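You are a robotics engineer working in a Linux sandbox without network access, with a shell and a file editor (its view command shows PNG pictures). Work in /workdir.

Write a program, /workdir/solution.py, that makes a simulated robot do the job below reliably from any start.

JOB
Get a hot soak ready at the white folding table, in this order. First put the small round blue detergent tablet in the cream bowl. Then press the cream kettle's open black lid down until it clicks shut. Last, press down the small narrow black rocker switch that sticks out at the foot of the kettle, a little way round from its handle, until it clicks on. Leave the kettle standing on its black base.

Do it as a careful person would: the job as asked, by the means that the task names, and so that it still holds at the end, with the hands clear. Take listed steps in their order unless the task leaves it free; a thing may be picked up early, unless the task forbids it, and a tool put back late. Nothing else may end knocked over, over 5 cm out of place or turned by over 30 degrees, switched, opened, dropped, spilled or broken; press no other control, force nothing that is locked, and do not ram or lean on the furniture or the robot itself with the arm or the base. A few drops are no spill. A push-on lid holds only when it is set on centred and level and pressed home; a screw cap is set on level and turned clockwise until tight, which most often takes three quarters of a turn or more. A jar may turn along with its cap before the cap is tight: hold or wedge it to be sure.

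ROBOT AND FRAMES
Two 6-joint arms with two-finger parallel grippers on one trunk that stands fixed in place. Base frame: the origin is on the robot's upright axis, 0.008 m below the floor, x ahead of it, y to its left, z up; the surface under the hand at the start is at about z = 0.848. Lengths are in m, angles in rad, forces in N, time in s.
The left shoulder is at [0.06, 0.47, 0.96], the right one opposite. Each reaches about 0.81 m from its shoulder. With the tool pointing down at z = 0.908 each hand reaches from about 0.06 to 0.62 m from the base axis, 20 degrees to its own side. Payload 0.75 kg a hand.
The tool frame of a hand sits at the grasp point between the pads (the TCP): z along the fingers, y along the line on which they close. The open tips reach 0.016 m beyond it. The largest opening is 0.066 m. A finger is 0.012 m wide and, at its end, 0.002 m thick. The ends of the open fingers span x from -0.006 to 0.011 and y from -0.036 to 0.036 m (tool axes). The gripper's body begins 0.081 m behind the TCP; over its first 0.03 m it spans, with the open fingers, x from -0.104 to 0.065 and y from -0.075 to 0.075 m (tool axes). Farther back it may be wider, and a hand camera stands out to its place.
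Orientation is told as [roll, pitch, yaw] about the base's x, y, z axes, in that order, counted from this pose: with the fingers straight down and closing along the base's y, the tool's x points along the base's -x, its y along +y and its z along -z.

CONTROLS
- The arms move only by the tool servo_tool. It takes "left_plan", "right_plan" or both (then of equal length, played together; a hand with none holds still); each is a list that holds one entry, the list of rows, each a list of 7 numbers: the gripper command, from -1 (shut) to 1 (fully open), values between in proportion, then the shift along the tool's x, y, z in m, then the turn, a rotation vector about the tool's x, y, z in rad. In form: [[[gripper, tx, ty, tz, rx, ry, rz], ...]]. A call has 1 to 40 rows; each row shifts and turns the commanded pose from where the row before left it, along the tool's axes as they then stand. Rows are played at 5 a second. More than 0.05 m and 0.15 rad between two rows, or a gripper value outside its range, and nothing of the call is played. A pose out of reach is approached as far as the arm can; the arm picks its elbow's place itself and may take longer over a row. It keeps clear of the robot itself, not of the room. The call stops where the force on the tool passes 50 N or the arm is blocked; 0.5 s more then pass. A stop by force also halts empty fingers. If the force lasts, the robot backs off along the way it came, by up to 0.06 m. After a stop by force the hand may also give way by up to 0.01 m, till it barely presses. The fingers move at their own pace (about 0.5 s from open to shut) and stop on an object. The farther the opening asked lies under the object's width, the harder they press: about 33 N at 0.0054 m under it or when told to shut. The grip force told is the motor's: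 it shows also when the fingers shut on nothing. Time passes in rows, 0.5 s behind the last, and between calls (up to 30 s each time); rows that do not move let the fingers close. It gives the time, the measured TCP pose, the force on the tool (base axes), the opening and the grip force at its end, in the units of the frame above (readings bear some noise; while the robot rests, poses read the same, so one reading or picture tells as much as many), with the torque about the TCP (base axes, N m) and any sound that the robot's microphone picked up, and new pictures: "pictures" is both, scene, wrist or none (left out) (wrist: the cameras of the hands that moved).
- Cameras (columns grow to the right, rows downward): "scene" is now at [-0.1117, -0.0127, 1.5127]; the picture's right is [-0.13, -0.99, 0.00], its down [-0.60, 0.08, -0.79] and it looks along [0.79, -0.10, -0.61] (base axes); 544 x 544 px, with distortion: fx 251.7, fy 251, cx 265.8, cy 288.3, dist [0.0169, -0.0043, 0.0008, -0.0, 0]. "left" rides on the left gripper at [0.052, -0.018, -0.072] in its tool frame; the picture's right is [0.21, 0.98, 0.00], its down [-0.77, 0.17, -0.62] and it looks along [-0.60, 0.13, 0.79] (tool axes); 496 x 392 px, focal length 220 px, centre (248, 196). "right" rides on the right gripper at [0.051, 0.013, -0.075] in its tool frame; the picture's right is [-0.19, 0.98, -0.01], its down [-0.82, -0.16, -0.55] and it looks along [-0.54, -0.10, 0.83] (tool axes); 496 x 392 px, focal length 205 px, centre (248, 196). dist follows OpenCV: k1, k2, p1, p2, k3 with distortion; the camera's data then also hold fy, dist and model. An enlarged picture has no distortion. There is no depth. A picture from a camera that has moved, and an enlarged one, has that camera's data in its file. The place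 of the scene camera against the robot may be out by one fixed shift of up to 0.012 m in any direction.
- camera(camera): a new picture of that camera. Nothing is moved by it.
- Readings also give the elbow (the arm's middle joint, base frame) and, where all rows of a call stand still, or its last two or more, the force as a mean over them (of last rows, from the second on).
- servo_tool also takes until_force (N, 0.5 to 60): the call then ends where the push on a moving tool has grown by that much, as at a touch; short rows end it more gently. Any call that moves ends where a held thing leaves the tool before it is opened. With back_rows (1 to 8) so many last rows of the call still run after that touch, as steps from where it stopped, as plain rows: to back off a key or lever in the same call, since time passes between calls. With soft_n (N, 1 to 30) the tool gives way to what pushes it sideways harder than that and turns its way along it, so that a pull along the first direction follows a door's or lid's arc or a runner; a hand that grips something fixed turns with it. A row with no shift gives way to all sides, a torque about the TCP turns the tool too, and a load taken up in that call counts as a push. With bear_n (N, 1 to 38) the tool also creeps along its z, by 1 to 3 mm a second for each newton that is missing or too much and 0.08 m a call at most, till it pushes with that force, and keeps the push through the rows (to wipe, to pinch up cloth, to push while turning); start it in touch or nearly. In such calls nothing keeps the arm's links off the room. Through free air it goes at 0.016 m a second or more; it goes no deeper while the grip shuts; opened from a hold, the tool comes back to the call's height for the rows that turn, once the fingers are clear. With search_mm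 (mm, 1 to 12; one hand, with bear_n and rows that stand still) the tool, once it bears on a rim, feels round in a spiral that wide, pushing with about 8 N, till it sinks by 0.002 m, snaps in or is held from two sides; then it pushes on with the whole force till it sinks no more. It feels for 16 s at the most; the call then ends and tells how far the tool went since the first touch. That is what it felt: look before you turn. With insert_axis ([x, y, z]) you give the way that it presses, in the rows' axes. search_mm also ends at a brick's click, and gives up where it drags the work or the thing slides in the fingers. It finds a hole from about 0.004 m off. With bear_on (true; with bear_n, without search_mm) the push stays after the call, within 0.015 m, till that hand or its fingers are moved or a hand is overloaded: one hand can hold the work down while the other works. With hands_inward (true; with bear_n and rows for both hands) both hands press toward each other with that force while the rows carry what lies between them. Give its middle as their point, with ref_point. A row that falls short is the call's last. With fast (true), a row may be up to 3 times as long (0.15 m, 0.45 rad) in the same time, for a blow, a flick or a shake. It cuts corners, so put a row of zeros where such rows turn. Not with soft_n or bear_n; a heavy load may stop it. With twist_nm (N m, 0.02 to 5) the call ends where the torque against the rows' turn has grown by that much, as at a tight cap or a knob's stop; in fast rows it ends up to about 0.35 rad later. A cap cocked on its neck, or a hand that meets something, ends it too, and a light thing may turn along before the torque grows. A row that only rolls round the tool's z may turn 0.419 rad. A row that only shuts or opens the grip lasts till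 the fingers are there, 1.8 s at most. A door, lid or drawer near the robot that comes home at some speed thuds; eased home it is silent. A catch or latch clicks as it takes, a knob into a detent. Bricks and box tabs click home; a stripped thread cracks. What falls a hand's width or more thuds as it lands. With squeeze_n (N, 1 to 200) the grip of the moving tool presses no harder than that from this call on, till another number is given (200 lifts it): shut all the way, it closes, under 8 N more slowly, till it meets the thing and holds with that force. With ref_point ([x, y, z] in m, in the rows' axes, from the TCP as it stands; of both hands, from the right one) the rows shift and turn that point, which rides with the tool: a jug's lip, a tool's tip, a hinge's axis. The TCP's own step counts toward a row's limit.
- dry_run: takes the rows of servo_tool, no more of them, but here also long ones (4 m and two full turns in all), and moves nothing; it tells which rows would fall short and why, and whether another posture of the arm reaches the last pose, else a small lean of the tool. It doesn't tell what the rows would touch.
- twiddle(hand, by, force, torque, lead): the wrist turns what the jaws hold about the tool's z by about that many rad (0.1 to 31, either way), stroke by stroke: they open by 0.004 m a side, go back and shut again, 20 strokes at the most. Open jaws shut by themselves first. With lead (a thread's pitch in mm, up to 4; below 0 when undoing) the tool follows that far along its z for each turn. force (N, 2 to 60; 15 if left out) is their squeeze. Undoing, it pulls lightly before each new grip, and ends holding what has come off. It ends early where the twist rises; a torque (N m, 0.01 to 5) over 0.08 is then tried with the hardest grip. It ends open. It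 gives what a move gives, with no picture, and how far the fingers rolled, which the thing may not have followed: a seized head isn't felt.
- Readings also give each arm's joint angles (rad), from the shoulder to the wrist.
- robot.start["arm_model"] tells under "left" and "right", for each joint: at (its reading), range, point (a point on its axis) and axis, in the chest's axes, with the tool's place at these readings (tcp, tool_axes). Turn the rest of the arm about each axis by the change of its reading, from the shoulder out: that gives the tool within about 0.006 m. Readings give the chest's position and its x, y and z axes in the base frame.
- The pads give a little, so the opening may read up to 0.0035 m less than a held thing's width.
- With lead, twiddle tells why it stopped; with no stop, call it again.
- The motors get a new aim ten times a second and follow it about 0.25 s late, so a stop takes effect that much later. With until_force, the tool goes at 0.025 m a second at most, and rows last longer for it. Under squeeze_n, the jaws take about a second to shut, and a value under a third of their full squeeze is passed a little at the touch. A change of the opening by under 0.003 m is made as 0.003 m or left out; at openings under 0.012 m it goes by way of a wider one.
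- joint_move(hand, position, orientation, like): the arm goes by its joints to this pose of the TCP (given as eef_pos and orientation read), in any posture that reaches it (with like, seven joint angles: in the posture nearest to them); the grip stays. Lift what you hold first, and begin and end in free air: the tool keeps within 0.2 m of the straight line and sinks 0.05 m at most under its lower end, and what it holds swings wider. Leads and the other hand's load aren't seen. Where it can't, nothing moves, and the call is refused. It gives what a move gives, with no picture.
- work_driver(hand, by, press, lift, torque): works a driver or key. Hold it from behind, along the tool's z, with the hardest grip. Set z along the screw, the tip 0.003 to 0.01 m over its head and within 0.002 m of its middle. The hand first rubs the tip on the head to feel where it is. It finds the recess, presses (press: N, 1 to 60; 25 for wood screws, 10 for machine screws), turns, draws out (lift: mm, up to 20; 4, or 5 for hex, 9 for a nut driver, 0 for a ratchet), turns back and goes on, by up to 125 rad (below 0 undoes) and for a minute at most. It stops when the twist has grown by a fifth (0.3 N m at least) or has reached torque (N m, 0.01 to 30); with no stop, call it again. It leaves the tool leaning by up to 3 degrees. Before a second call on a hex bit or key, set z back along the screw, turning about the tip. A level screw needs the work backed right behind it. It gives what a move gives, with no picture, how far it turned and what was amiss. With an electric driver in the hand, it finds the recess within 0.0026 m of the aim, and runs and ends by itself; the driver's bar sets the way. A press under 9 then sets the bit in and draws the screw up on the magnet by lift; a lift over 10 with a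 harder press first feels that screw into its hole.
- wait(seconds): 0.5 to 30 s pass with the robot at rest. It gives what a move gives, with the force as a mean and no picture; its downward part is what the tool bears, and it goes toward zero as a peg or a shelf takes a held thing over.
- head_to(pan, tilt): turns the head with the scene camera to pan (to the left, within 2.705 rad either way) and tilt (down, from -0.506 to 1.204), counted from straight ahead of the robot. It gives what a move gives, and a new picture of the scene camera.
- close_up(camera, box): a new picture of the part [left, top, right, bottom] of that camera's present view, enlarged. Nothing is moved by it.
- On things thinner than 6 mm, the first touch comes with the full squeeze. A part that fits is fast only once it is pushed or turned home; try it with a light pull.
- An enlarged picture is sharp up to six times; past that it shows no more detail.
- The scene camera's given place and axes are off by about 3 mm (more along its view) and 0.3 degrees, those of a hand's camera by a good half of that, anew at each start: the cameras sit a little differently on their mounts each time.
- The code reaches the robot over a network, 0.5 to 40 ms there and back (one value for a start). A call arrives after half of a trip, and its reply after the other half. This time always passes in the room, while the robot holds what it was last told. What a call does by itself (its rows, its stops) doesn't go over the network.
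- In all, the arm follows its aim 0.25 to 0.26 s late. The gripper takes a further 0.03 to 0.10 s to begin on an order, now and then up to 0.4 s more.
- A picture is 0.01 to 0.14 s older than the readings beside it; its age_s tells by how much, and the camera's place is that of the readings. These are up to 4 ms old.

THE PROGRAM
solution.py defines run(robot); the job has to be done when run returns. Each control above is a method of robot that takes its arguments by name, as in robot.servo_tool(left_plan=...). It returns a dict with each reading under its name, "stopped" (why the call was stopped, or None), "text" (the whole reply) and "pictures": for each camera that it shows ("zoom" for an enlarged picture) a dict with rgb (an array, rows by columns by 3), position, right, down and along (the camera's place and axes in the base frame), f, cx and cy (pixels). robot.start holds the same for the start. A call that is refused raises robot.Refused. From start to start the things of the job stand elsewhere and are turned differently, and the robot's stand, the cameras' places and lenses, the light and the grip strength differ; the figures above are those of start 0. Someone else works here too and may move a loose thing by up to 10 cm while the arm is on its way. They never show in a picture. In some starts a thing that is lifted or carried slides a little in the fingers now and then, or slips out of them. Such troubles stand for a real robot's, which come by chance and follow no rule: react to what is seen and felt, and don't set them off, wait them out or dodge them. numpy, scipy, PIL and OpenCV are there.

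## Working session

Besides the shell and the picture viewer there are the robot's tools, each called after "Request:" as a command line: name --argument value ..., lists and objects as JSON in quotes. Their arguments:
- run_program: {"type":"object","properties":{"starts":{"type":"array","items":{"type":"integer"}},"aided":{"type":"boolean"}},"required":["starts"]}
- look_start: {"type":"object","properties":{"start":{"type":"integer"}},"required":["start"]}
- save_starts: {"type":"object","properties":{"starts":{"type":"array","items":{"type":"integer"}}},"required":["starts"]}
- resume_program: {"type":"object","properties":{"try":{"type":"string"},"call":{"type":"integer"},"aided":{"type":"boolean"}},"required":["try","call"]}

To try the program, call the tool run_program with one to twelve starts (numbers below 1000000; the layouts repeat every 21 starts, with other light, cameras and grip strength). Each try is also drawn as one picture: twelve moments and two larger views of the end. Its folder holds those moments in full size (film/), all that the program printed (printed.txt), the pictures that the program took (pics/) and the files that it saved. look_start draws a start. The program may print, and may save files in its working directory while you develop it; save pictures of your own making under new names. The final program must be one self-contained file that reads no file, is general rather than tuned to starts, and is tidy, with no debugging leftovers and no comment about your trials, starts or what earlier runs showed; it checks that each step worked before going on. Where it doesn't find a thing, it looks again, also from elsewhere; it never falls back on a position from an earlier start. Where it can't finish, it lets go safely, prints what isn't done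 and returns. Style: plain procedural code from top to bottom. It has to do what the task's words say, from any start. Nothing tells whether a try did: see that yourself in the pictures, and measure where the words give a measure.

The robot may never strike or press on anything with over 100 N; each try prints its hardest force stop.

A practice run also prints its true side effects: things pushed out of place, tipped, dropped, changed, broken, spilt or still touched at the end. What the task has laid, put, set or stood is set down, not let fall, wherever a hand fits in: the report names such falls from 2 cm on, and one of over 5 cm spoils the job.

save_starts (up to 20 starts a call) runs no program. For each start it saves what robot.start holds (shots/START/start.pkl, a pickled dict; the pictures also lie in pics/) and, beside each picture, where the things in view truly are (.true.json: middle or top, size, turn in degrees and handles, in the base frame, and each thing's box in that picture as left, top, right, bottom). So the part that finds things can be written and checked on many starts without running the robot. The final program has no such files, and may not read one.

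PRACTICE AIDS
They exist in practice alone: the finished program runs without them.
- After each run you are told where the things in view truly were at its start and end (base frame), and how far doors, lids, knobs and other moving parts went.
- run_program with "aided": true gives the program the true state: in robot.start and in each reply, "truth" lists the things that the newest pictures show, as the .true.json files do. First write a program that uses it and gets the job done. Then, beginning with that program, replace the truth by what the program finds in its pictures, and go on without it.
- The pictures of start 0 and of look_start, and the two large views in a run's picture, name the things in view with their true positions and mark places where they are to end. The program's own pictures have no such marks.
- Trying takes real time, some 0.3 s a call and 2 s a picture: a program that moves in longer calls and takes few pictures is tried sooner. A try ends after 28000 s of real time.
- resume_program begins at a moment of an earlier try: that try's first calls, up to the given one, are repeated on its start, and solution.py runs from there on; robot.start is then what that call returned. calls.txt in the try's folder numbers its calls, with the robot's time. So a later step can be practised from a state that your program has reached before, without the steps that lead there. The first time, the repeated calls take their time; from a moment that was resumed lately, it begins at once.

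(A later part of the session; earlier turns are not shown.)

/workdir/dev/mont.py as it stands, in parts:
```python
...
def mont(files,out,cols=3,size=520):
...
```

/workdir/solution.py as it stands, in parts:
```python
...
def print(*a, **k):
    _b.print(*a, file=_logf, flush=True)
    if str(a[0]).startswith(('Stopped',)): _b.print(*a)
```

```bash
cd /workdir && sed -n 720,1104p dev/main.py
```

```text
    """Sink in small steps toward the lowest point. Tells whether a click or this force came before it."""
    command, axes = job["command"][hand]
    shift, swing = yielding(job, hand)
    step, sunk, lead = 0.003, 0.003, 0.0
    job["clicked"] = False
    while not job["clicked"] and (lead < 0.004 or load(job, hand) < force):
        position = read_pose(job, hand)[0]
        if position[2] < lowest[2] or lead > 0.16:
            return False
        if sunk > step / 2:
            command = command + np.r_[np.clip(0.5 * (lowest - position)[:2], -0.001, 0.001), 0]
        job["unloaded"][hand] = command, axes
        pose = command + lead * shift - step * UP, Rotation.from_rotvec(lead * swing).as_matrix() @ axes
        if not play(job, hand, [pose]):
            break
        sunk = min(position[2] - read_pose(job, hand)[0][2], lead + step)
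        command, lead = command - sunk * UP, lead + step - sunk
    return True


def ease_off(job, hand, rise=0.0):
    """Take the force of a press away, and then draw the hand up by about so much."""
    if hand in job["unloaded"]:
        command, axes = job["unloaded"].pop(hand)
        play(job, hand, [(command, axes), raised(hand, command, axes, rise)], step=0.015)


# ---------------------------------------------------------------- the tablet

def holding(job, hand):
    return job["opening"][hand] == 0 and job["reading"][hand + "_width"] > 0.001


def in_bowl(tablet, bowl):
    return tablet is not None and apart(tablet["place"], bowl["place"]) < BOWL_FOOT * bowl["place"][4]


def carrying_height(job):
    return job["table"] + BOWL_HEIGHT * job["bowl"]["place"][4:].prod() + 0.05


def learn_table(job, from_scene, from_hand):
    """Take the table's height and the scene camera's offset from two sightings of one thing."""
    offset = from_hand["place"][:2] - rescaled(from_scene, from_hand["place"][2])["place"][:2]
    job["table"] = from_hand["place"][2]
    if np.linalg.norm(offset) < 0.035:
        job["scene_offset"] = offset


def pick_tablet(job, hand):
    """Home in on the tablet and grip it. Gives its points in the tool's axes, or None."""
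    tablet = for_hand(job, job["tablet"])
    opening = 2 * TABLET_RADIUS * tablet["place"][4] + 0.024
    job["opening"][hand] = min(opening, FULL_OPENING)
    heights = [carrying_height(job) - job["table"] - 0.01, 0.05, 0.022, 0.0]
    stage = 0
    for _ in range(14):
        if stage == 0:
            axes = grasp_axes(job, hand, tablet, opening)
            lift(job, hand, carrying_height(job))
            arrived = travel(job, hand, *raised(hand, grasp_point(tablet, axes), axes, heights[0]))
        else:
            arrived = move(job, hand, *raised(hand, grasp_point(tablet, axes), axes, heights[stage]), within=0.003)
        seen = sight_tablet(job, hand, tablet["place"]) if arrived else None
        if seen is None:
            return None
        shift = np.linalg.norm(seen["place"][:2] - tablet["place"][:2])
        tablet = seen
        if stage < 3:
            learn_table(job, job["tablet"], seen)
        stage = stage + 1 if shift < (0.035, 0.02, 0.007, 0.006)[stage] else min(stage, 2) if shift < 0.015 else 0
        if stage == 4:
            set_opening(job, hand, 0)
            position, axes = job["picked_at"] = read_pose(job, hand)
            points = placed(np.vstack([points for points, _ in tablet["parts"]]), tablet["place"])
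            return (points - position) @ axes if holding(job, hand) else None
    return None


def set_down(job, hand, lowest, opening):
    """Lower what the hand holds until it rests, or the TCP is at this lowest point, and let go by degrees."""
    press_down(job, hand, lowest, TOUCH_FORCE)
    pressing = job["command"][hand]
    play(job, hand, [blend(pressing, job["unloaded"].pop(hand, pressing), 0.6)] * 3, squeeze_n=LOOSE_GRIP_FORCE)
    for _ in range(2):
        set_opening(job, hand, job["reading"][hand + "_width"] + 0.0033)
    set_opening(job, hand, opening)


def place_tablet(job, hand, held):
    """Carry the tablet to the bowl and set it down inside. Tells whether it is then seen there."""
    opening = job["reading"][hand + "_width"] + 0.012
    for _ in range(4):
        foot = for_hand(job, job["bowl"])["place"][:3]
        if apart(foot, SHOULDER[hand]) > BOWL_REACH + 0.025:
            break
        offset, axes = release_pose(job, hand, held, opening, np.zeros((0, 3)))
        height = carrying_height(job) - foot[2] - offset[2]
        if not (lift(job, hand, carrying_height(job)) and holding(job, hand)
                and travel(job, hand, *raised(hand, foot + offset, axes, height), step=0.02) and holding(job, hand)):
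            break
        bowl = confirm(job, hand, "bowl", find_bowl)
        if bowl is not None:
            offset, axes = release_pose(job, hand, held, opening, bowl_contents(bowl))
            position = bowl["place"][:3] + offset
            move(job, hand, *raised(hand, position, axes, 0.7 * height), within=0.015)
            move(job, hand, *raised(hand, position, axes, 0.03), within=0.005)
            if holding(job, hand):
                set_down(job, hand, position - 0.015 * UP, opening)
            job["opening"][hand] = opening
            lift(job, hand, carrying_height(job))
            return in_bowl(sight_tablet(job, hand, bowl["place"]), bowl)
        look_for(job, "bowl", find_bowl)
    return False


def look_into_bowl(job):
    """Whether the hand's camera sees the tablet in the bowl, where the rim can hide it from the head."""
    bowl = for_hand(job, job["bowl"])
    hand = nearest_hand(bowl["place"][:3])
    position, axes = bowl["place"][:3], turn("z", bearing(hand, bowl["place"])) @ FINGERS_DOWN
    job["opening"][hand] = FULL_OPENING
    travel(job, hand, *raised(hand, position, axes, carrying_height(job) - position[2] + 0.02))
    tablet = sight_tablet(job, hand, bowl["place"])
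    rest(job, hand)
    return in_bowl(tablet, bowl)


def way_nearer(job, hand):
    """The bowl's way to a spot where the hand can get into it, with room also for what lies against it."""
    foot = for_hand(job, job["bowl"])["place"][:3]
    touches = [apart(patch, foot).min() < BOWL_RADIUS for patch in job["clutter"]]
    against = [patch for patch, touch in zip(job["clutter"], touches) if touch]
    others = [patch for patch, touch in zip(job["clutter"], touches) if not touch]
    carried = np.vstack([foot + cone(BOWL_RADIUS, 0.02, BOWL_RADIUS + 0.03, BOWL_HEIGHT)] + against)
    tree = obstacles(dict(job, clutter=others), without="bowl")
    best, best_score = None, -np.inf
    for margin in (0.02, 0.035, 0.05):
        for swing in np.linspace(-0.3, 0.3, 25):
            spot = turn("z", bearing(hand, foot) + swing) @ [BOWL_REACH - margin, 0, 0]
            way = np.r_[(SHOULDER[hand] + spot - foot)[:2], 0]
            gap = min(tree.query(carried + share * way)[0].min() for share in (0.4, 0.7, 1))
            score = min(gap, 0.025) - 0.1 * np.linalg.norm(way) + 0.2 * margin
            if score > best_score:
                best, best_score = way, score
    return best


def rim_axes(job, hand, points, heading):
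    """Tool axes for pinching the bowl's rim at each of these points, as nearly along its wall as reach allows."""
    tree = obstacles(job, without="bowl")
    ends = [reaching_axes(hand, [point + 0.01 * UP], heading, BOWL_FLARE) for point in points]
    if any(axes is None for axes in ends):
        raise RuntimeError("the bowl is out of reach")
    options = [np.array(ends) @ turn("z", roll) for roll in (np.pi / 2, -np.pi / 2)]
    gaps = [min(clearance(job, tree, hand, *pose, 0.05) for pose in zip(points, option)) for option in options]
    return options[np.argmax(gaps)]


def slide_bowl(job, hand, way):
    """Take the bowl by its near rim and slide it this way over the table. Keeps count of how far it went."""
    before = job["bowl"]
    place = for_hand(job, before)["place"]
    heading = bearing(hand, place[:3] + way / 2)
    grip = turn("z", heading) @ BOWL_GRIP
    rim = placed(grip, place)
    axes, end_axes = rim_axes(job, hand, [rim, rim + way], heading)
    opening = job["opening"][hand] = 0.045
    arrived = travel(job, hand, *raised(hand, rim - 0.05 * axes[:, 2], axes, 0.04))
    bowl = confirm(job, hand, "bowl", find_bowl) if arrived else None
    if bowl is None:
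        rest(job, hand)
        return
    for standoff, within in ((0.05, 0.008), (0.015, 0.005)):
        arrived = arrived and move(job, hand, placed(grip, bowl["place"]) - standoff * axes[:, 2], axes, within)
        bowl = sight(job, hand, bowl) or bowl
    if arrived and move(job, hand, placed(grip, bowl["place"]), axes, within=0.003):
        set_opening(job, hand, 0)
        goal = read_pose(job, hand)[0] + way
        creep(job, hand, goal + 0.005 * UP, end_axes)
        set_down(job, hand, goal, opening)
        job["bowl"] = dict(before, place=before["place"] + np.r_[way, 0, 0, 0])
    rest(job, hand)
    job["bowl_slid"] += look_for(job, "bowl", find_bowl)["place"][:3] - before["place"][:3]


def return_bowl(job):
    for _ in range(3):
        if np.linalg.norm(job["bowl_slid"]) > 0.025:
            bowl = look_for(job, "bowl", find_bowl)
            slide_bowl(job, nearest_hand(bowl["place"][:3]), -job["bowl_slid"])
    if np.linalg.norm(job["bowl_slid"]) > 0.04:
        print("Not done: put the bowl back in its place")


def let_go(job, hand):
    """Put back what the hand still holds, and take the hand away."""
    if holding(job, hand) and "picked_at" in job:
        position, axes = job["picked_at"]
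        lift(job, hand, carrying_height(job))
        travel(job, hand, *raised(hand, position, axes, carrying_height(job) - position[2]))
        move(job, hand, *raised(hand, position, axes, 0.03))
        set_down(job, hand, position - 0.015 * UP, job["reading"][hand + "_width"] + 0.02)
    rest(job, hand)


def work_on_tablet(job):
    """See how things stand and do what comes next. Tells whether the tablet is now in the bowl."""
    look_for(job, "kettle", find_kettle)
    bowl = look_for(job, "bowl", find_bowl)
    view = take_view(job, "scene")
    job["clutter"] = find_clutter(job, view)
    if "picked_at" in job and find_tablet(job, view) is None and look_into_bowl(job):
        return True
    tablet = look_for(job, "tablet", find_tablet)
    if in_bowl(tablet, bowl):
        return True
    hand = nearest_hand(tablet["place"][:3], bowl["place"][:3])
    if apart(for_hand(job, bowl)["place"], SHOULDER[hand]) > BOWL_REACH:
        slide_bowl(job, hand, way_nearer(job, hand))
        return False
    held = pick_tablet(job, hand)
    done = held is not None and place_tablet(job, hand, held)
    let_go(job, hand)
    return done


def put_tablet_in_bowl(job):
    try:
        if not any(work_on_tablet(job) for _ in range(8)):
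            raise RuntimeError("the tablet could not be brought into the bowl")
    finally:
        for hand in SHOULDER:
            let_go(job, hand)
        return_bowl(job)


# ---------------------------------------------------------------- the kettle

def lid_point(kettle, hand, spot, gap, angle=0.0):
    """The point so far off a spot on this hand's side of the lid, with the lid open by this angle."""
    point = spot * [1, np.sign(SHOULDER[hand][1]), 1] + gap * UP
    return placed(turn("y", -angle) @ point + LID_HINGE, kettle["place"])


def bear_on_lid(job, hand, kettle, spot, axes, force):
    """Press on a spot of the lowered lid. Tells whether it clicked or bore this force."""
    tip = axes @ FINGERTIP
    move(job, hand, lid_point(kettle, hand, spot, 0.02) - tip, axes, within=0.005)
    return job["clicked"] or press_down(job, hand, lid_point(kettle, hand, spot, -0.025) - tip, force)


def press_lid(job, hand):
    """Swing the lid down with the shut fingers and press it home. Tells whether it clicked."""
    kettle = for_hand(job, job["kettle"])
    angles = np.linspace(max(kettle["lid"], 0.5), 0.5, 7)
    arc = [lid_point(kettle, hand, LID_FRONT - [0.012, 0, 0], 0, angle) for angle in angles]
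    above = lid_point(kettle, hand, LID_FRONT, 0.04)
    axes = pressing_axes(hand, arc + [above])
    if axes is None:
        raise RuntimeError("the lid is out of reach")
    tip = axes @ FINGERTIP
    job["opening"][hand] = FULL_OPENING
    if not travel(job, hand, lid_point(kettle, hand, LID_FRONT, 0.1, angles[0]) - tip, axes):
        return False
    seen = confirm(job, hand, "kettle", find_kettle)
    if seen is None:
        return False
    set_opening(job, hand, 0)
    job["clicked"] = False
    offset = seen["place"][:3] - kettle["place"][:3]
    if play(job, hand, [(point + offset - tip, axes) for point in arc], step=0.008):
        kettle = sight(job, hand, dict(seen, parts=kettle_parts(0))) or seen
        bear_on_lid(job, hand, kettle, LID_FRONT, axes, PRESS_FORCE)
    return job["clicked"]


def shut_lid(job):
    clicked = False
    look_for(job, "kettle", find_kettle)
    for _ in range(4):
        hand = nearest_hand(job["kettle"]["place"][:3])
        clicked |= press_lid(job, hand)
        rest(job, hand)
        if look_for(job, "kettle", find_kettle)["lid"] > 0:
            clicked = False
        if clicked:
            return
    raise RuntimeError("the lid did not click shut")


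def hold_kettle(job, hand):
    """Bear on the shut lid, so that a stiff switch can't tip the kettle. Tells whether it is held."""
    for spot, gap in ((LID_BACK, 0.06), (LID_EDGE, 0.04)):
        above = lid_point(for_hand(job, job["kettle"]), hand, spot, gap)
        axes = pressing_axes(hand, [above])
        if axes is not None:
            job["opening"][hand], job["clicked"] = 0, False
            arrived = travel(job, hand, above - axes @ FINGERTIP, axes)
            kettle = confirm(job, hand, "kettle", find_kettle) if arrived else None
            return kettle is not None and bear_on_lid(job, hand, kettle, spot, axes, HOLD_FORCE)
    return False


def press_switch(job, hand, force):
    """Home in on the switch and press it down, till it clicks or bears this force."""
    kettle = dict(for_hand(job, job["kettle"]), parts=switch_parts())
    spot = placed(SWITCH_TOP, kettle["place"])
    axes = pressing_axes(hand, [spot + 0.04 * UP])
    if axes is None:
        raise RuntimeError("the switch is out of reach")
    # Rolled on its side, the hand keeps off the kettle and sees the switch against the table.
    axes = axes @ turn("z", -np.pi / 2 if hand == "left" else np.pi / 2)
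    tip = axes @ FINGERTIP
    standoff = 0.04 * UP - 0.05 * axes[:, 2] - tip
    job["opening"][hand] = 0
    if not travel(job, hand, spot + standoff, axes):
        return
    for attempt in range(4):
        kettle = sight(job, hand, kettle)
        if kettle is None:
            break
        shift = np.linalg.norm((placed(SWITCH_TOP, kettle["place"]) - spot)[:2])
        spot = placed(SWITCH_TOP, kettle["place"])
        if attempt > 0 and shift < 0.008:
            move(job, hand, spot + 0.015 * UP - tip, axes, within=0.005)
            press_down(job, hand, spot - 0.02 * UP - tip, force)
            ease_off(job, hand, 0.04)
            break
        move(job, hand, spot + 0.03 * UP - tip, axes, within=0.005)
    move(job, hand, spot + standoff, axes, within=0.015)


def lamp_lit(job):
    """Whether the lamp in the switch shines: a bright spot with black all round it."""
    spot = placed(SWITCH_TOP - 0.01 * UP, job["kettle"]["place"])
    close = close_up(job, take_view(job, "scene"), spot, 0.1)
    count, labels, stats, centres = cv2.connectedComponentsWithStats((close["light"] > 0.8).astype(np.uint8))
    pixel = np.linalg.norm(spot - close["position"]) / close["f"]
    widths = np.sqrt(stats[1:, cv2.CC_STAT_AREA]) * pixel
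    distances = np.linalg.norm(centres[1:] - project(close, spot), axis=1) * pixel
    return bool(np.any((widths > 0.0015) & (widths < 0.01) & (distances < 0.01)))


def switch_on(job):
    for attempt in range(4):
        place = job["kettle"]["place"]
        hand = nearest_hand(placed(6 * SWITCH_TOP, place))
        helper = "right" if hand == "left" else "left"
        if hold_kettle(job, helper):
            press_switch(job, hand, PRESS_FORCE)
        elif attempt > 1:
            press_switch(job, hand, HOLD_FORCE)
        rest(job, hand)
        rest(job, helper)
        look_for(job, "kettle", find_kettle)
        if lamp_lit(job):
            return
    raise RuntimeError("the switch did not come on")


# ---------------------------------------------------------------- the job

def run(robot):
    job = dict(robot=robot, reading=robot.start, clicked=False, table=ROUGH_TABLE_HEIGHT, scene_offset=np.zeros(2),
               bowl_slid=np.zeros(3), clutter=[], command={}, unloaded={}, opening={}, lens={})
    for hand in SHOULDER:
        position, axes = job["command"][hand] = read_pose(job, hand)
        job["opening"][hand] = FULL_OPENING
        job["lens"][hand] = (robot.start["pictures"][hand]["position"] - position) @ axes
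    steps = [("put the tablet in the bowl", put_tablet_in_bowl),
             ("shut the kettle's lid", shut_lid),
             ("switch the kettle on", switch_on)]
    try:
        for hand in SHOULDER:
            rest(job, hand)
        pan, tilt = HEAD_POSES[0]
        robot.head_to(pan=pan, tilt=tilt)
        while steps:
            steps[0][1](job)
            print("Done:", steps.pop(0)[0])
    except (RuntimeError, robot.Refused) as reason:
        print(f"Stopped: {reason}. Not done:", "; ".join(name for name, _ in steps))
        for hand in SHOULDER:
            rest(job, hand)
```

```bash
cd /workdir && cp dev/main.py dev/main_v6.py && cp dev/main.py solution.py && python - <<'E'
import ast,re
src=open('solution.py').read()
t=ast.parse(src)
names=[]
for n in t.body:
    if isinstance(n,ast.FunctionDef): names.append(n.name)
    elif isinstance(n,ast.Assign):
        for tg in n.targets:
            for x in ast.walk(tg):
                if isinstance(x,ast.Name): names.append(x.id)
for nm in names:
    c=len(re.findall(r'\b'+nm+r'\b',src))
    if c<2: print('unused',nm)
print(max(len(l) for l in src.splitlines()))
print('truth' in src, 'open(' in src)
E
python -m pyflakes solution.py 2>&1 | head
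```

```text
unused run
121
False False
python3.13: No module named pyflakes
```

Request:
run_program --starts '[1000,1001,1002,1003,1004,1005,1006,1007,1008,1009,1010,1011]'

```text
start 1000: the simulator could not run this start; take another

start 1001: the program ran to its end; ended at 144 s after 146 calls; force stops 0; side effects: none; picture: runs/033_start1001/film.png
truly, at the start (base frame, m): detergent tablet middle [0.328, -0.242, 0.851], turned -165.0 degrees; starch bowl top [0.499, -0.082, 0.847], turned 58.0 degrees; kettle lid middle [0.534, 0.115, 1.12], turned to 81.8 degrees (shut 0.0, open 82.0); kettle switch middle [0.543, 0.213, 0.881], turned to 0.0 degrees (shut 0.0, open 14.0)
truly, at the end (base frame, m): detergent tablet middle [0.499, -0.083, 0.855], turned -149.0 degrees; starch bowl top [0.499, -0.082, 0.847], turned 58.0 degrees; kettle lid middle [0.585, 0.109, 1.062], turned to -0.0 degrees (shut 0.0, open 82.0); kettle switch middle [0.544, 0.213, 0.872], turned to 14.0 degrees (shut 0.0, open 14.0)
truly, parts that move: kettle lid turns from 0 (shut) to 82 (open) degrees: 81.8 at the start, -0 to 81.8 on the way, -0 at the end; kettle switch turns from 0 (shut) to 14 (open) degrees: 0 at the start, 0 to 14 on the way, 14 at the end
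Done: put the tablet in the bowl
Done: shut the kettle's lid
Done: switch the kettle on

start 1002: the program ran to its end; ended at 211 s after 223 calls; force stops 0; side effects: none; picture: runs/033_start1002/film.png
truly, at the start (base frame, m): detergent tablet middle [0.494, -0.194, 0.856], turned -114.0 degrees; kettle lid middle [0.548, 0.106, 1.137], turned to 81.7 degrees (shut 0.0, open 82.0); kettle switch middle [0.535, 0.208, 0.888], turned to 0.0 degrees (shut 0.0, open 14.0)
truly, at the end (base frame, m): kettle lid middle [0.601, 0.111, 1.076], turned to -0.0 degrees (shut 0.0, open 82.0); kettle switch middle [0.536, 0.207, 0.878], turned to 14.0 degrees (shut 0.0, open 14.0)
truly, parts that move: kettle lid turns from 0 (shut) to 82 (open) degrees: 81.7 at the start, -0 to 81.7 on the way, -0 at the end; kettle switch turns from 0 (shut) to 14 (open) degrees: 0 at the start, 0 to 14 on the way, 14 at the end
Done: put the tablet in the bowl
Done: shut the kettle's lid
Done: switch the kettle on

start 1003: the program ran to its end; ended at 237 s after 258 calls; force stops 0; side effects: none; picture: runs/033_start1003/film.png
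truly, at the start (base frame, m): detergent tablet middle [0.605, -0.516, 0.851], turned -4.0 degrees; kettle lid middle [0.528, -0.188, 1.117], turned to 81.8 degrees (shut 0.0, open 82.0); kettle switch middle [0.522, -0.091, 0.881], turned to 0.0 degrees (shut 0.0, open 14.0); flat basin stopper middle [0.555, -0.387, 0.856], turned 92.0 degrees; kettle middle [0.55, -0.187, 0.958], turned -178.0 degrees
truly, at the end (base frame, m): kettle lid middle [0.578, -0.188, 1.059], turned to -0.0 degrees (shut 0.0, open 82.0); kettle switch middle [0.524, -0.092, 0.871], turned to 14.0 degrees (shut 0.0, open 14.0); flat basin stopper middle [0.555, -0.387, 0.856], turned 92.0 degrees; kettle middle [0.55, -0.188, 0.958], turned -178.0 degrees
truly, parts that move: kettle lid turns from 0 (shut) to 82 (open) degrees: 81.8 at the start, -0 to 81.8 on the way, -0 at the end; kettle switch turns from 0 (shut) to 14 (open) degrees: 0 at the start, 0 to 14 on the way, 14 at the end
Done: put the tablet in the bowl
Done: shut the kettle's lid
Done: switch the kettle on

start 1004: the program ran to its end; ended at 129 s after 128 calls; force stops 0; side effects: none; picture: runs/033_start1004/film.png
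truly, at the start (base frame, m): detergent tablet middle [0.34, -0.423, 0.85], turned 16.0 degrees; kettle lid middle [0.508, 0.009, 1.103], turned to 81.8 degrees (shut 0.0, open 82.0); kettle switch middle [0.504, 0.102, 0.877], turned to -0.0 degrees (shut 0.0, open 14.0); flat basin stopper middle [0.355, -0.28, 0.854], turned 91.0 degrees
truly, at the end (base frame, m): detergent tablet middle [0.608, -0.279, 0.853], turned 23.0 degrees; kettle lid middle [0.556, 0.01, 1.047], turned to -0.0 degrees (shut 0.0, open 82.0); kettle switch middle [0.504, 0.101, 0.868], turned to 14.0 degrees (shut 0.0, open 14.0); flat basin stopper middle [0.355, -0.28, 0.854], turned 91.0 degrees
truly, parts that move: kettle lid turns from 0 (shut) to 82 (open) degrees: 81.8 at the start, -0 to 81.8 on the way, -0 at the end; kettle switch turns from 0 (shut) to 14 (open) degrees: -0 at the start, -0 to 14 on the way, 14 at the end
Done: put the tablet in the bowl
Done: shut the kettle's lid
Done: switch the kettle on

start 1005: the program ran to its end; ended at 137 s after 143 calls; force stops 0; side effects: none; picture: runs/033_start1005/film.png
truly, at the start (base frame, m): detergent tablet middle [0.389, -0.484, 0.857], turned -137.0 degrees; starch bowl top [0.516, -0.35, 0.852], turned -7.0 degrees; kettle lid middle [0.508, 0.006, 1.126], turned to 81.8 degrees (shut 0.0, open 82.0); kettle switch middle [0.502, 0.105, 0.887], turned to 0.0 degrees (shut 0.0, open 14.0); flat basin stopper middle [0.365, -0.384, 0.861], turned 92.0 degrees; starch bowl middle [0.516, -0.35, 0.886], turned -7.0 degrees
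truly, at the end (base frame, m): detergent tablet middle [0.516, -0.351, 0.861], turned -118.0 degrees; kettle lid middle [0.559, 0.008, 1.067], turned to -0.0 degrees (shut 0.0, open 82.0); kettle switch middle [0.503, 0.104, 0.877], turned to 14.0 degrees (shut 0.0, open 14.0); flat basin stopper middle [0.365, -0.384, 0.861], turned 92.0 degrees; starch bowl middle [0.516, -0.35, 0.886], turned -7.0 degrees
truly, parts that move: kettle lid turns from 0 (shut) to 82 (open) degrees: 81.8 at the start, -0 to 81.8 on the way, -0 at the end; kettle switch turns from 0 (shut) to 14 (open) degrees: 0 at the start, 0 to 14 on the way, 14 at the end
Done: put the tablet in the bowl
Done: shut the kettle's lid
Done: switch the kettle on

start 1006: the program ran to its end; ended at 140 s after 144 calls; force stops 0; side effects: none; picture: runs/033_start1006/film.png
truly, at the start (base frame, m): detergent tablet middle [0.413, -0.258, 0.859], turned -76.0 degrees; kettle lid middle [0.48, 0.008, 1.142], turned to 81.7 degrees (shut 0.0, open 82.0); kettle switch middle [0.476, 0.112, 0.891], turned to 0.0 degrees (shut 0.0, open 14.0); flat basin stopper middle [0.404, -0.192, 0.863], turned 91.0 degrees
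truly, at the end (base frame, m): detergent tablet middle [0.634, -0.266, 0.863], turned -143.0 degrees; kettle lid middle [0.533, 0.008, 1.081], turned to -0.0 degrees (shut 0.0, open 82.0); kettle switch middle [0.478, 0.111, 0.88], turned to 14.0 degrees (shut 0.0, open 14.0); flat basin stopper middle [0.404, -0.192, 0.863], turned 91.0 degrees
truly, parts that move: kettle lid turns from 0 (shut) to 82 (open) degrees: 81.7 at the start, -0 to 81.7 on the way, -0 at the end; kettle switch turns from 0 (shut) to 14 (open) degrees: 0 at the start, 0 to 14 on the way, 14 at the end
Done: put the tablet in the bowl
Done: shut the kettle's lid
Done: switch the kettle on

start 1007: the program ran to its end; ended at 135 s after 133 calls; force stops 0; side effects: none; picture: runs/033_start1007/film.png
truly, at the start (base frame, m): detergent tablet middle [0.367, -0.362, 0.858], turned 177.0 degrees; kettle lid middle [0.501, -0.013, 1.106], turned to 81.8 degrees (shut 0.0, open 82.0); kettle switch middle [0.506, 0.078, 0.885], turned to -0.0 degrees (shut 0.0, open 14.0); starch bowl middle [0.568, -0.256, 0.887], turned 139.0 degrees
truly, at the end (base frame, m): detergent tablet middle [0.572, -0.26, 0.862], turned -167.0 degrees; kettle lid middle [0.548, -0.018, 1.052], turned to -0.0 degrees (shut 0.0, open 82.0); kettle switch middle [0.508, 0.077, 0.876], turned to 14.0 degrees (shut 0.0, open 14.0); starch bowl middle [0.568, -0.256, 0.887], turned 139.0 degrees
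truly, parts that move: kettle lid turns from 0 (shut) to 82 (open) degrees: 81.8 at the start, -0 to 81.8 on the way, -0 at the end; kettle switch turns from 0 (shut) to 14 (open) degrees: -0 at the start, -0 to 14 on the way, 14 at the end
Done: put the tablet in the bowl
Done: shut the kettle's lid
Done: switch the kettle on

start 1008: the program ran to its end; ended at 144 s after 146 calls; force stops 0; side effects: none; picture: runs/033_start1008/film.png
truly, at the start (base frame, m): detergent tablet middle [0.338, -0.395, 0.857], turned 35.0 degrees; kettle lid middle [0.504, -0.017, 1.124], turned to 81.8 degrees (shut 0.0, open 82.0); kettle switch middle [0.501, 0.082, 0.887], turned to 0.0 degrees (shut 0.0, open 14.0); starch bowl middle [0.518, -0.288, 0.886], turned -86.0 degrees
truly, at the end (base frame, m): detergent tablet middle [0.513, -0.286, 0.861], turned 56.0 degrees; starch bowl top [0.514, -0.285, 0.852], turned -86.0 degrees; kettle lid middle [0.554, -0.017, 1.066], turned to -0.0 degrees (shut 0.0, open 82.0); kettle switch middle [0.501, 0.081, 0.877], turned to 14.0 degrees (shut 0.0, open 14.0); starch bowl middle [0.514, -0.285, 0.886], turned -86.0 degrees
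truly, parts that move: kettle lid turns from 0 (shut) to 82 (open) degrees: 81.8 at the start, -0 to 81.8 on the way, -0 at the end; kettle switch turns from 0 (shut) to 14 (open) degrees: 0 at the start, 0 to 14 on the way, 14 at the end
Done: put the tablet in the bowl
Done: shut the kettle's lid
Done: switch the kettle on

start 1009: the program ran to its end; ended at 143 s after 149 calls; force stops 0; side effects: none; picture: runs/033_start1009/film.png
truly, at the start (base frame, m): detergent tablet middle [0.363, -0.361, 0.852], turned -151.0 degrees; kettle lid middle [0.497, 0.051, 1.115], turned to 81.8 degrees (shut 0.0, open 82.0); kettle switch middle [0.492, 0.148, 0.881], turned to -0.0 degrees (shut 0.0, open 14.0); flat basin stopper middle [0.306, -0.153, 0.857], turned 92.0 degrees; starch bowl middle [0.501, -0.195, 0.88], turned 127.0 degrees
truly, at the end (base frame, m): detergent tablet middle [0.502, -0.196, 0.855], turned -141.0 degrees; starch bowl top [0.501, -0.195, 0.847], turned 127.0 degrees; kettle lid middle [0.55, 0.053, 1.057], turned to -0.0 degrees (shut 0.0, open 82.0); kettle switch middle [0.496, 0.147, 0.872], turned to 14.0 degrees (shut 0.0, open 14.0); starch bowl middle [0.501, -0.195, 0.88], turned 127.0 degrees; flat basin stopper middle [0.306, -0.153, 0.857], turned 92.0 degrees
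truly, parts that move: kettle lid turns from 0 (shut) to 82 (open) degrees: 81.8 at the start, -0 to 81.8 on the way, -0 at the end; kettle switch turns from 0 (shut) to 14 (open) degrees: -0 at the start, -0 to 14 on the way, 14 at the end
Done: put the tablet in the bowl
Done: shut the kettle's lid
Done: switch the kettle on

start 1010: the program ran to its end; ended at 147 s after 157 calls; force stops 0; side effects: none; picture: runs/033_start1010/film.png
truly, at the start (base frame, m): detergent tablet middle [0.379, -0.501, 0.852], turned -125.0 degrees; kettle lid middle [0.504, -0.032, 1.124], turned to 81.7 degrees (shut 0.0, open 82.0); kettle switch middle [0.506, 0.068, 0.883], turned to 0.0 degrees (shut 0.0, open 14.0); starch bowl middle [0.511, -0.293, 0.882], turned 176.0 degrees; flat basin stopper middle [0.302, -0.223, 0.857], turned 88.0 degrees
truly, at the end (base frame, m): detergent tablet middle [0.515, -0.292, 0.856], turned -110.0 degrees; starch bowl top [0.511, -0.293, 0.848], turned 176.0 degrees; kettle lid middle [0.555, -0.035, 1.065], turned to -0.0 degrees (shut 0.0, open 82.0); kettle switch middle [0.507, 0.067, 0.873], turned to 14.0 degrees (shut 0.0, open 14.0); starch bowl middle [0.511, -0.293, 0.882], turned 176.0 degrees; flat basin stopper middle [0.302, -0.223, 0.857], turned 88.0 degrees
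truly, parts that move: kettle lid turns from 0 (shut) to 82 (open) degrees: 81.7 at the start, -0 to 81.7 on the way, -0 at the end; kettle switch turns from 0 (shut) to 14 (open) degrees: 0 at the start, 0 to 14 on the way, 14 at the end
Done: put the tablet in the bowl
Done: shut the kettle's lid
Done: switch the kettle on

start 1011: the program ran to its end; ended at 126 s after 123 calls; force stops 0; side effects: none; picture: runs/033_start1011/film.png
truly, at the start (base frame, m): detergent tablet middle [0.392, -0.419, 0.844], turned 23.0 degrees; kettle lid middle [0.516, -0.031, 1.088], turned to 81.8 degrees (shut 0.0, open 82.0); kettle switch middle [0.518, 0.059, 0.87], turned to -0.0 degrees (shut 0.0, open 14.0); flat basin stopper middle [0.307, -0.221, 0.848], turned 87.0 degrees; starch bowl middle [0.554, -0.291, 0.872], turned -118.0 degrees
truly, at the end (base frame, m): detergent tablet middle [0.569, -0.304, 0.848], turned -11.0 degrees; starch bowl top [0.554, -0.294, 0.839], turned -116.0 degrees; kettle lid middle [0.562, -0.034, 1.034], turned to -0.0 degrees (shut 0.0, open 82.0); kettle switch middle [0.519, 0.058, 0.861], turned to 14.0 degrees (shut 0.0, open 14.0); flat basin stopper middle [0.307, -0.221, 0.848], turned 87.0 degrees; starch bowl middle [0.554, -0.295, 0.872], turned -116.0 degrees
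truly, parts that move: kettle lid turns from 0 (shut) to 82 (open) degrees: 81.8 at the start, -0 to 81.8 on the way, -0 at the end; kettle switch turns from 0 (shut) to 14 (open) degrees: -0 at the start, -0 to 14 on the way, 14 at the end
Done: put the tablet in the bowl
Done: shut the kettle's lid
Done: switch the kettle on
```

View /workdir/runs/033_start1002/film.png

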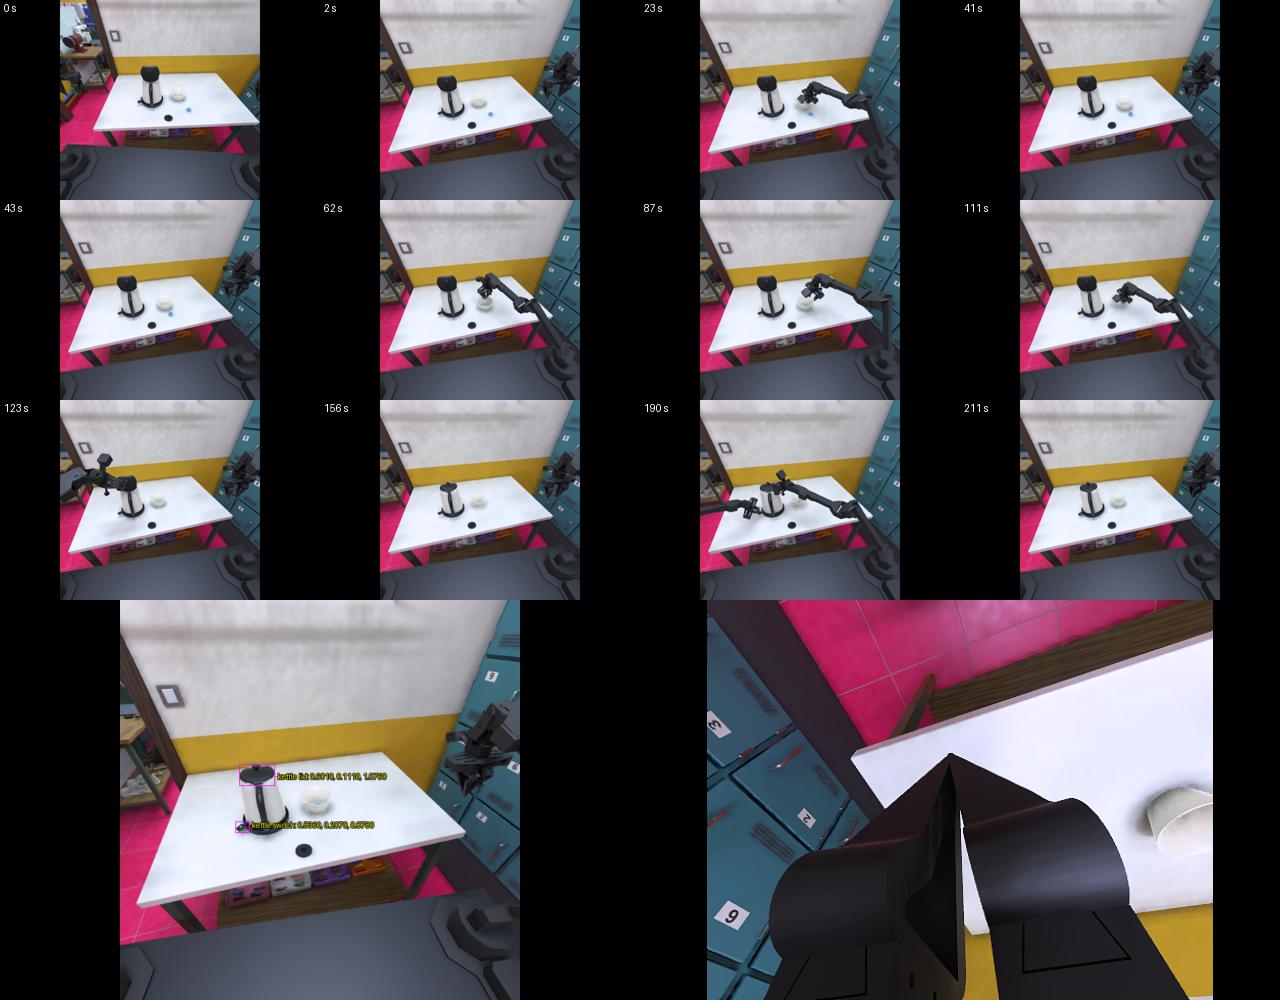

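```bash
cd /workdir && ls runs/033_start1002 runs/033_start1002/film; ls runs/033_start1002/pics | grep png | tr '\n' ' '; cat dev/mont.py; head -30 runs/033_start1002/calls.txt | cut -c1-200
```

```text
runs/033_start1002:
calls.txt
film
film.png
pics
printed.txt
solution.py

runs/033_start1002/film:
00_0s.png
01_2s.png
02_23s.png
03_41s.png
04_43s.png
05_62s.png
06_87s.png
07_111s.png
08_123s.png
09_156s.png
10_190s.png
11_211s.png
000_left.png 000_right.png 000_scene.png 001_scene.png 002_scene.png 003_zoom.png 004_scene.png 005_zoom.png 006_scene.png 007_scene.png 008_zoom.png 010_right.png 011_scene.png 012_zoom.png 015_right.png 018_right.png 054_scene.png 055_zoom.png 056_scene.png 057_zoom.png 058_scene.png 059_zoom.png 060_scene.png 061_scene.png 062_zoom.png 064_right.png 069_right.png 073_right.png 077_right.png 083_right.png 084_scene.png 085_zoom.png 106_right.png 108_scene.png 109_zoom.png 111_right.png 112_scene.png 113_zoom.png 115_right.png 117_right.png 149_scene.png 150_zoom.png 151_scene.png 152_zoom.png 154_left.png 155_scene.png 156_zoom.png 160_left.png 188_scene.png 189_zoom.png 191_right.png 192_scene.png 193_zoom.png 223_left.png 225_left.png 245_scene.png 246_zoom.png 247_scene.png 248_zoom.png import sys,cv2,numpy as np,os
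def mont(files,out,cols=3,size=520):
    ims=[]
    for f in files:
        im=cv2.imread(f) if isinstance(f,str) else f
        s=size/max(im.shape[:2]); im=cv2.resize(im,None,fx=s,fy=s,interpolation=cv2.INTER_AREA if s<1 else cv2.INTER_CUBIC)
        if isinstance(f,str): cv2.putText(im,'/'.join([f.split('/')[-3][-9:],os.path.basename(f)[:-4]]) if f.count('/')>1 else f,(4,14),0,0.45,(0,200,0),1)
        ims.append(im)
    H=max(i.shape[0] for i in ims);W=max(i.shape[1] for i in ims)
    ims=[cv2.copyMakeBorder(i,0,H-i.shape[0],0,W-i.shape[1],0) for i in ims]
    while len(ims)%cols: ims.append(ims[0]*0)
    cv2.imwrite(out,np.vstack([np.hstack(ims[i:i+cols]) for i in range(0,len(ims),cols)]))
if __name__=='__main__':
    mont(sys.argv[3:],'/workdir/dev/m.png',int(sys.argv[1]),int(sys.argv[2]))
1 1.2 s head_to
2 1.2 s camera
3 1.3 s close_up
4 1.9 s camera
5 2.1 s close_up
6 2.2 s camera
7 2.3 s camera
8 2.4 s close_up
9 6.7 s servo_tool
10 6.7 s camera
11 7.1 s camera
12 7.2 s close_up
13 8.5 s servo_tool
14 9.5 s servo_tool
15 9.5 s camera
16 10.9 s servo_tool
17 11.9 s servo_tool
18 11.9 s camera
19 12.9 s servo_tool
20 13.6 s servo_tool
21 16.7 s servo_tool
22 17.4 s servo_tool
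23 18.1 s servo_tool
24 18.8 s servo_tool
25 19.6 s servo_tool
26 20.3 s servo_tool
27 21.0 s servo_tool
28 21.7 s servo_tool
29 22.5 s servo_tool
30 23.2 s servo_tool
```

```bash
cd /workdir && cat > dev/ends.py <<'E'
import sys,glob,cv2,numpy as np
sys.path.insert(0,'/workdir/dev')
from mont import mont
ims=[]
for d in sorted(glob.glob('/workdir/runs/%s_start*'%sys.argv[1])):
    fs=sorted(glob.glob(d+'/film/*.png'))
    if not fs: continue
    im=cv2.imread(fs[-1])
    c=cv2.resize(im[190:380,130:430],None,fx=1.6,fy=1.6,interpolation=cv2.INTER_CUBIC)
    cv2.putText(c,d.split('start')[-1],(4,16),0,0.55,(0,0,255),2)
    ims.append(c)
mont(ims,'/workdir/dev/m.png',3,480)
E
python dev/ends.py 033
```

```text
(no output)
```

View /workdir/dev/m.png

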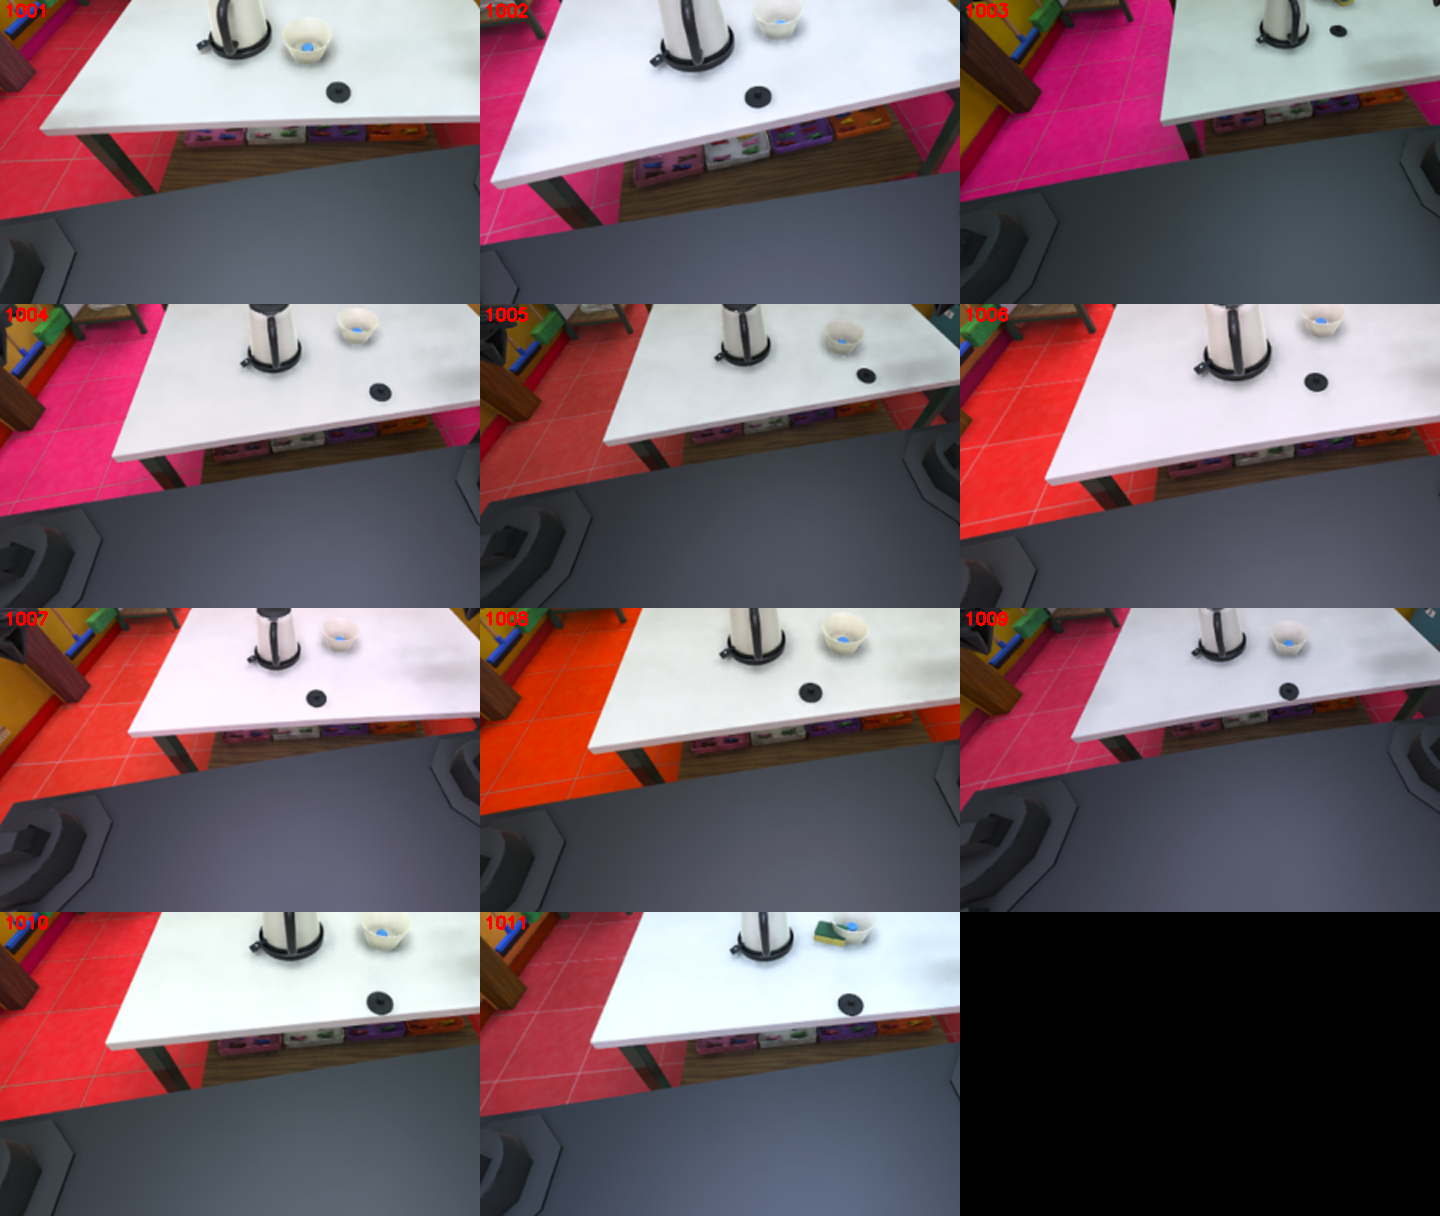

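```bash
cd /workdir && ls runs/033_start1003/pics | grep png | tr '\n' ' '; python - <<'E'
import sys,glob
sys.path.insert(0,'dev')
from mont import mont
fs=sorted(glob.glob('runs/033_start1003/pics/*_right.png'))
z=sorted(glob.glob('runs/033_start1003/pics/*_zoom.png'))
print([f.split('/')[-1] for f in z])
mont([z[1]]+fs[-7:-1]+z[-7:-5],'dev/m.png',3,440)
E
sed -i 's/im\[190:380,130:430\]/im[120:290,170:440]/' dev/ends.py
```

```text
000_left.png 000_right.png 000_scene.png 001_scene.png 002_scene.png 003_zoom.png 004_scene.png 005_zoom.png 006_scene.png 007_scene.png 008_zoom.png 010_right.png 011_scene.png 012_zoom.png 014_right.png 016_right.png 065_scene.png 066_zoom.png 067_scene.png 068_zoom.png 069_scene.png 070_zoom.png 071_scene.png 072_scene.png 073_zoom.png 075_right.png 080_right.png 084_right.png 087_right.png 093_right.png 094_scene.png 095_zoom.png 118_right.png 121_scene.png 122_zoom.png 124_right.png 125_scene.png 126_zoom.png 128_right.png 130_right.png 167_scene.png 168_zoom.png 169_scene.png 170_zoom.png 172_right.png 173_scene.png 174_zoom.png 178_right.png 199_scene.png 200_zoom.png 202_right.png 203_scene.png 204_zoom.png 240_left.png 242_left.png 283_scene.png 284_zoom.png 285_scene.png 286_zoom.png ['003_zoom.png', '005_zoom.png', '008_zoom.png', '012_zoom.png', '066_zoom.png', '068_zoom.png', '070_zoom.png', '073_zoom.png', '095_zoom.png', '122_zoom.png', '126_zoom.png', '168_zoom.png', '170_zoom.png', '174_zoom.png', '200_zoom.png', '204_zoom.png', '284_zoom.png', '286_zoom.png']
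```

View /workdir/dev/m.png

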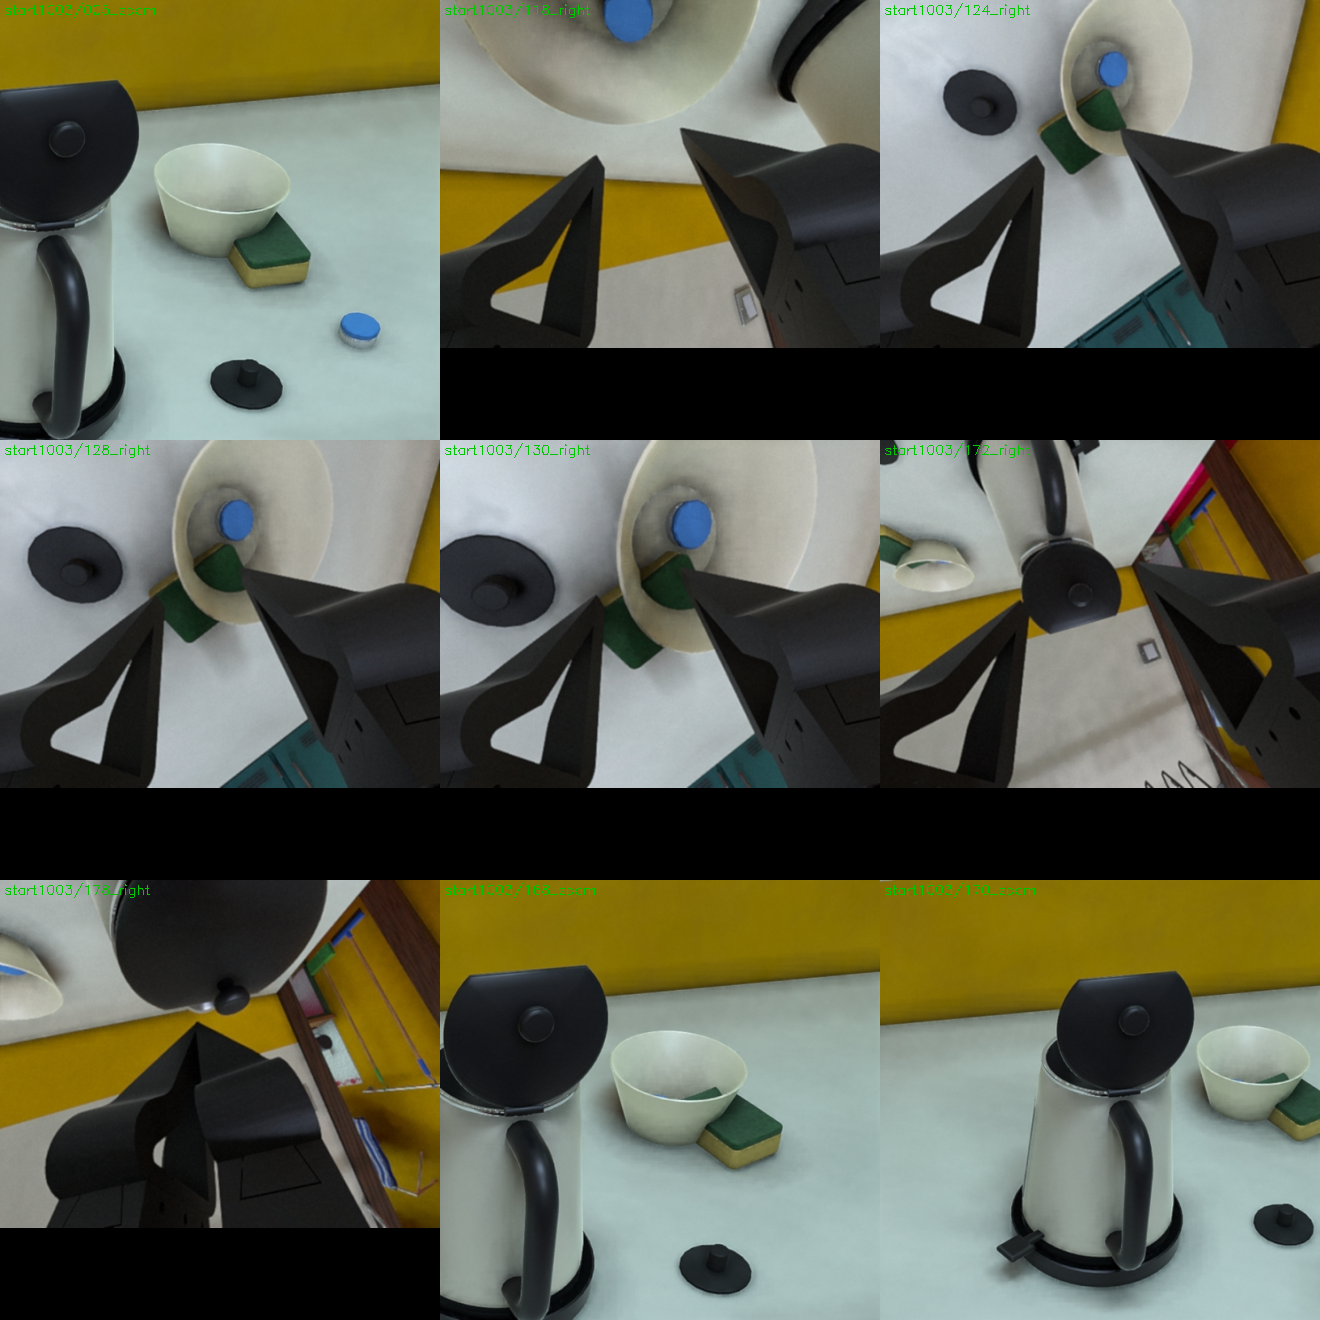

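```bash
cd /workdir && cmp solution.py dev/main.py && echo same
```

```text
same
```

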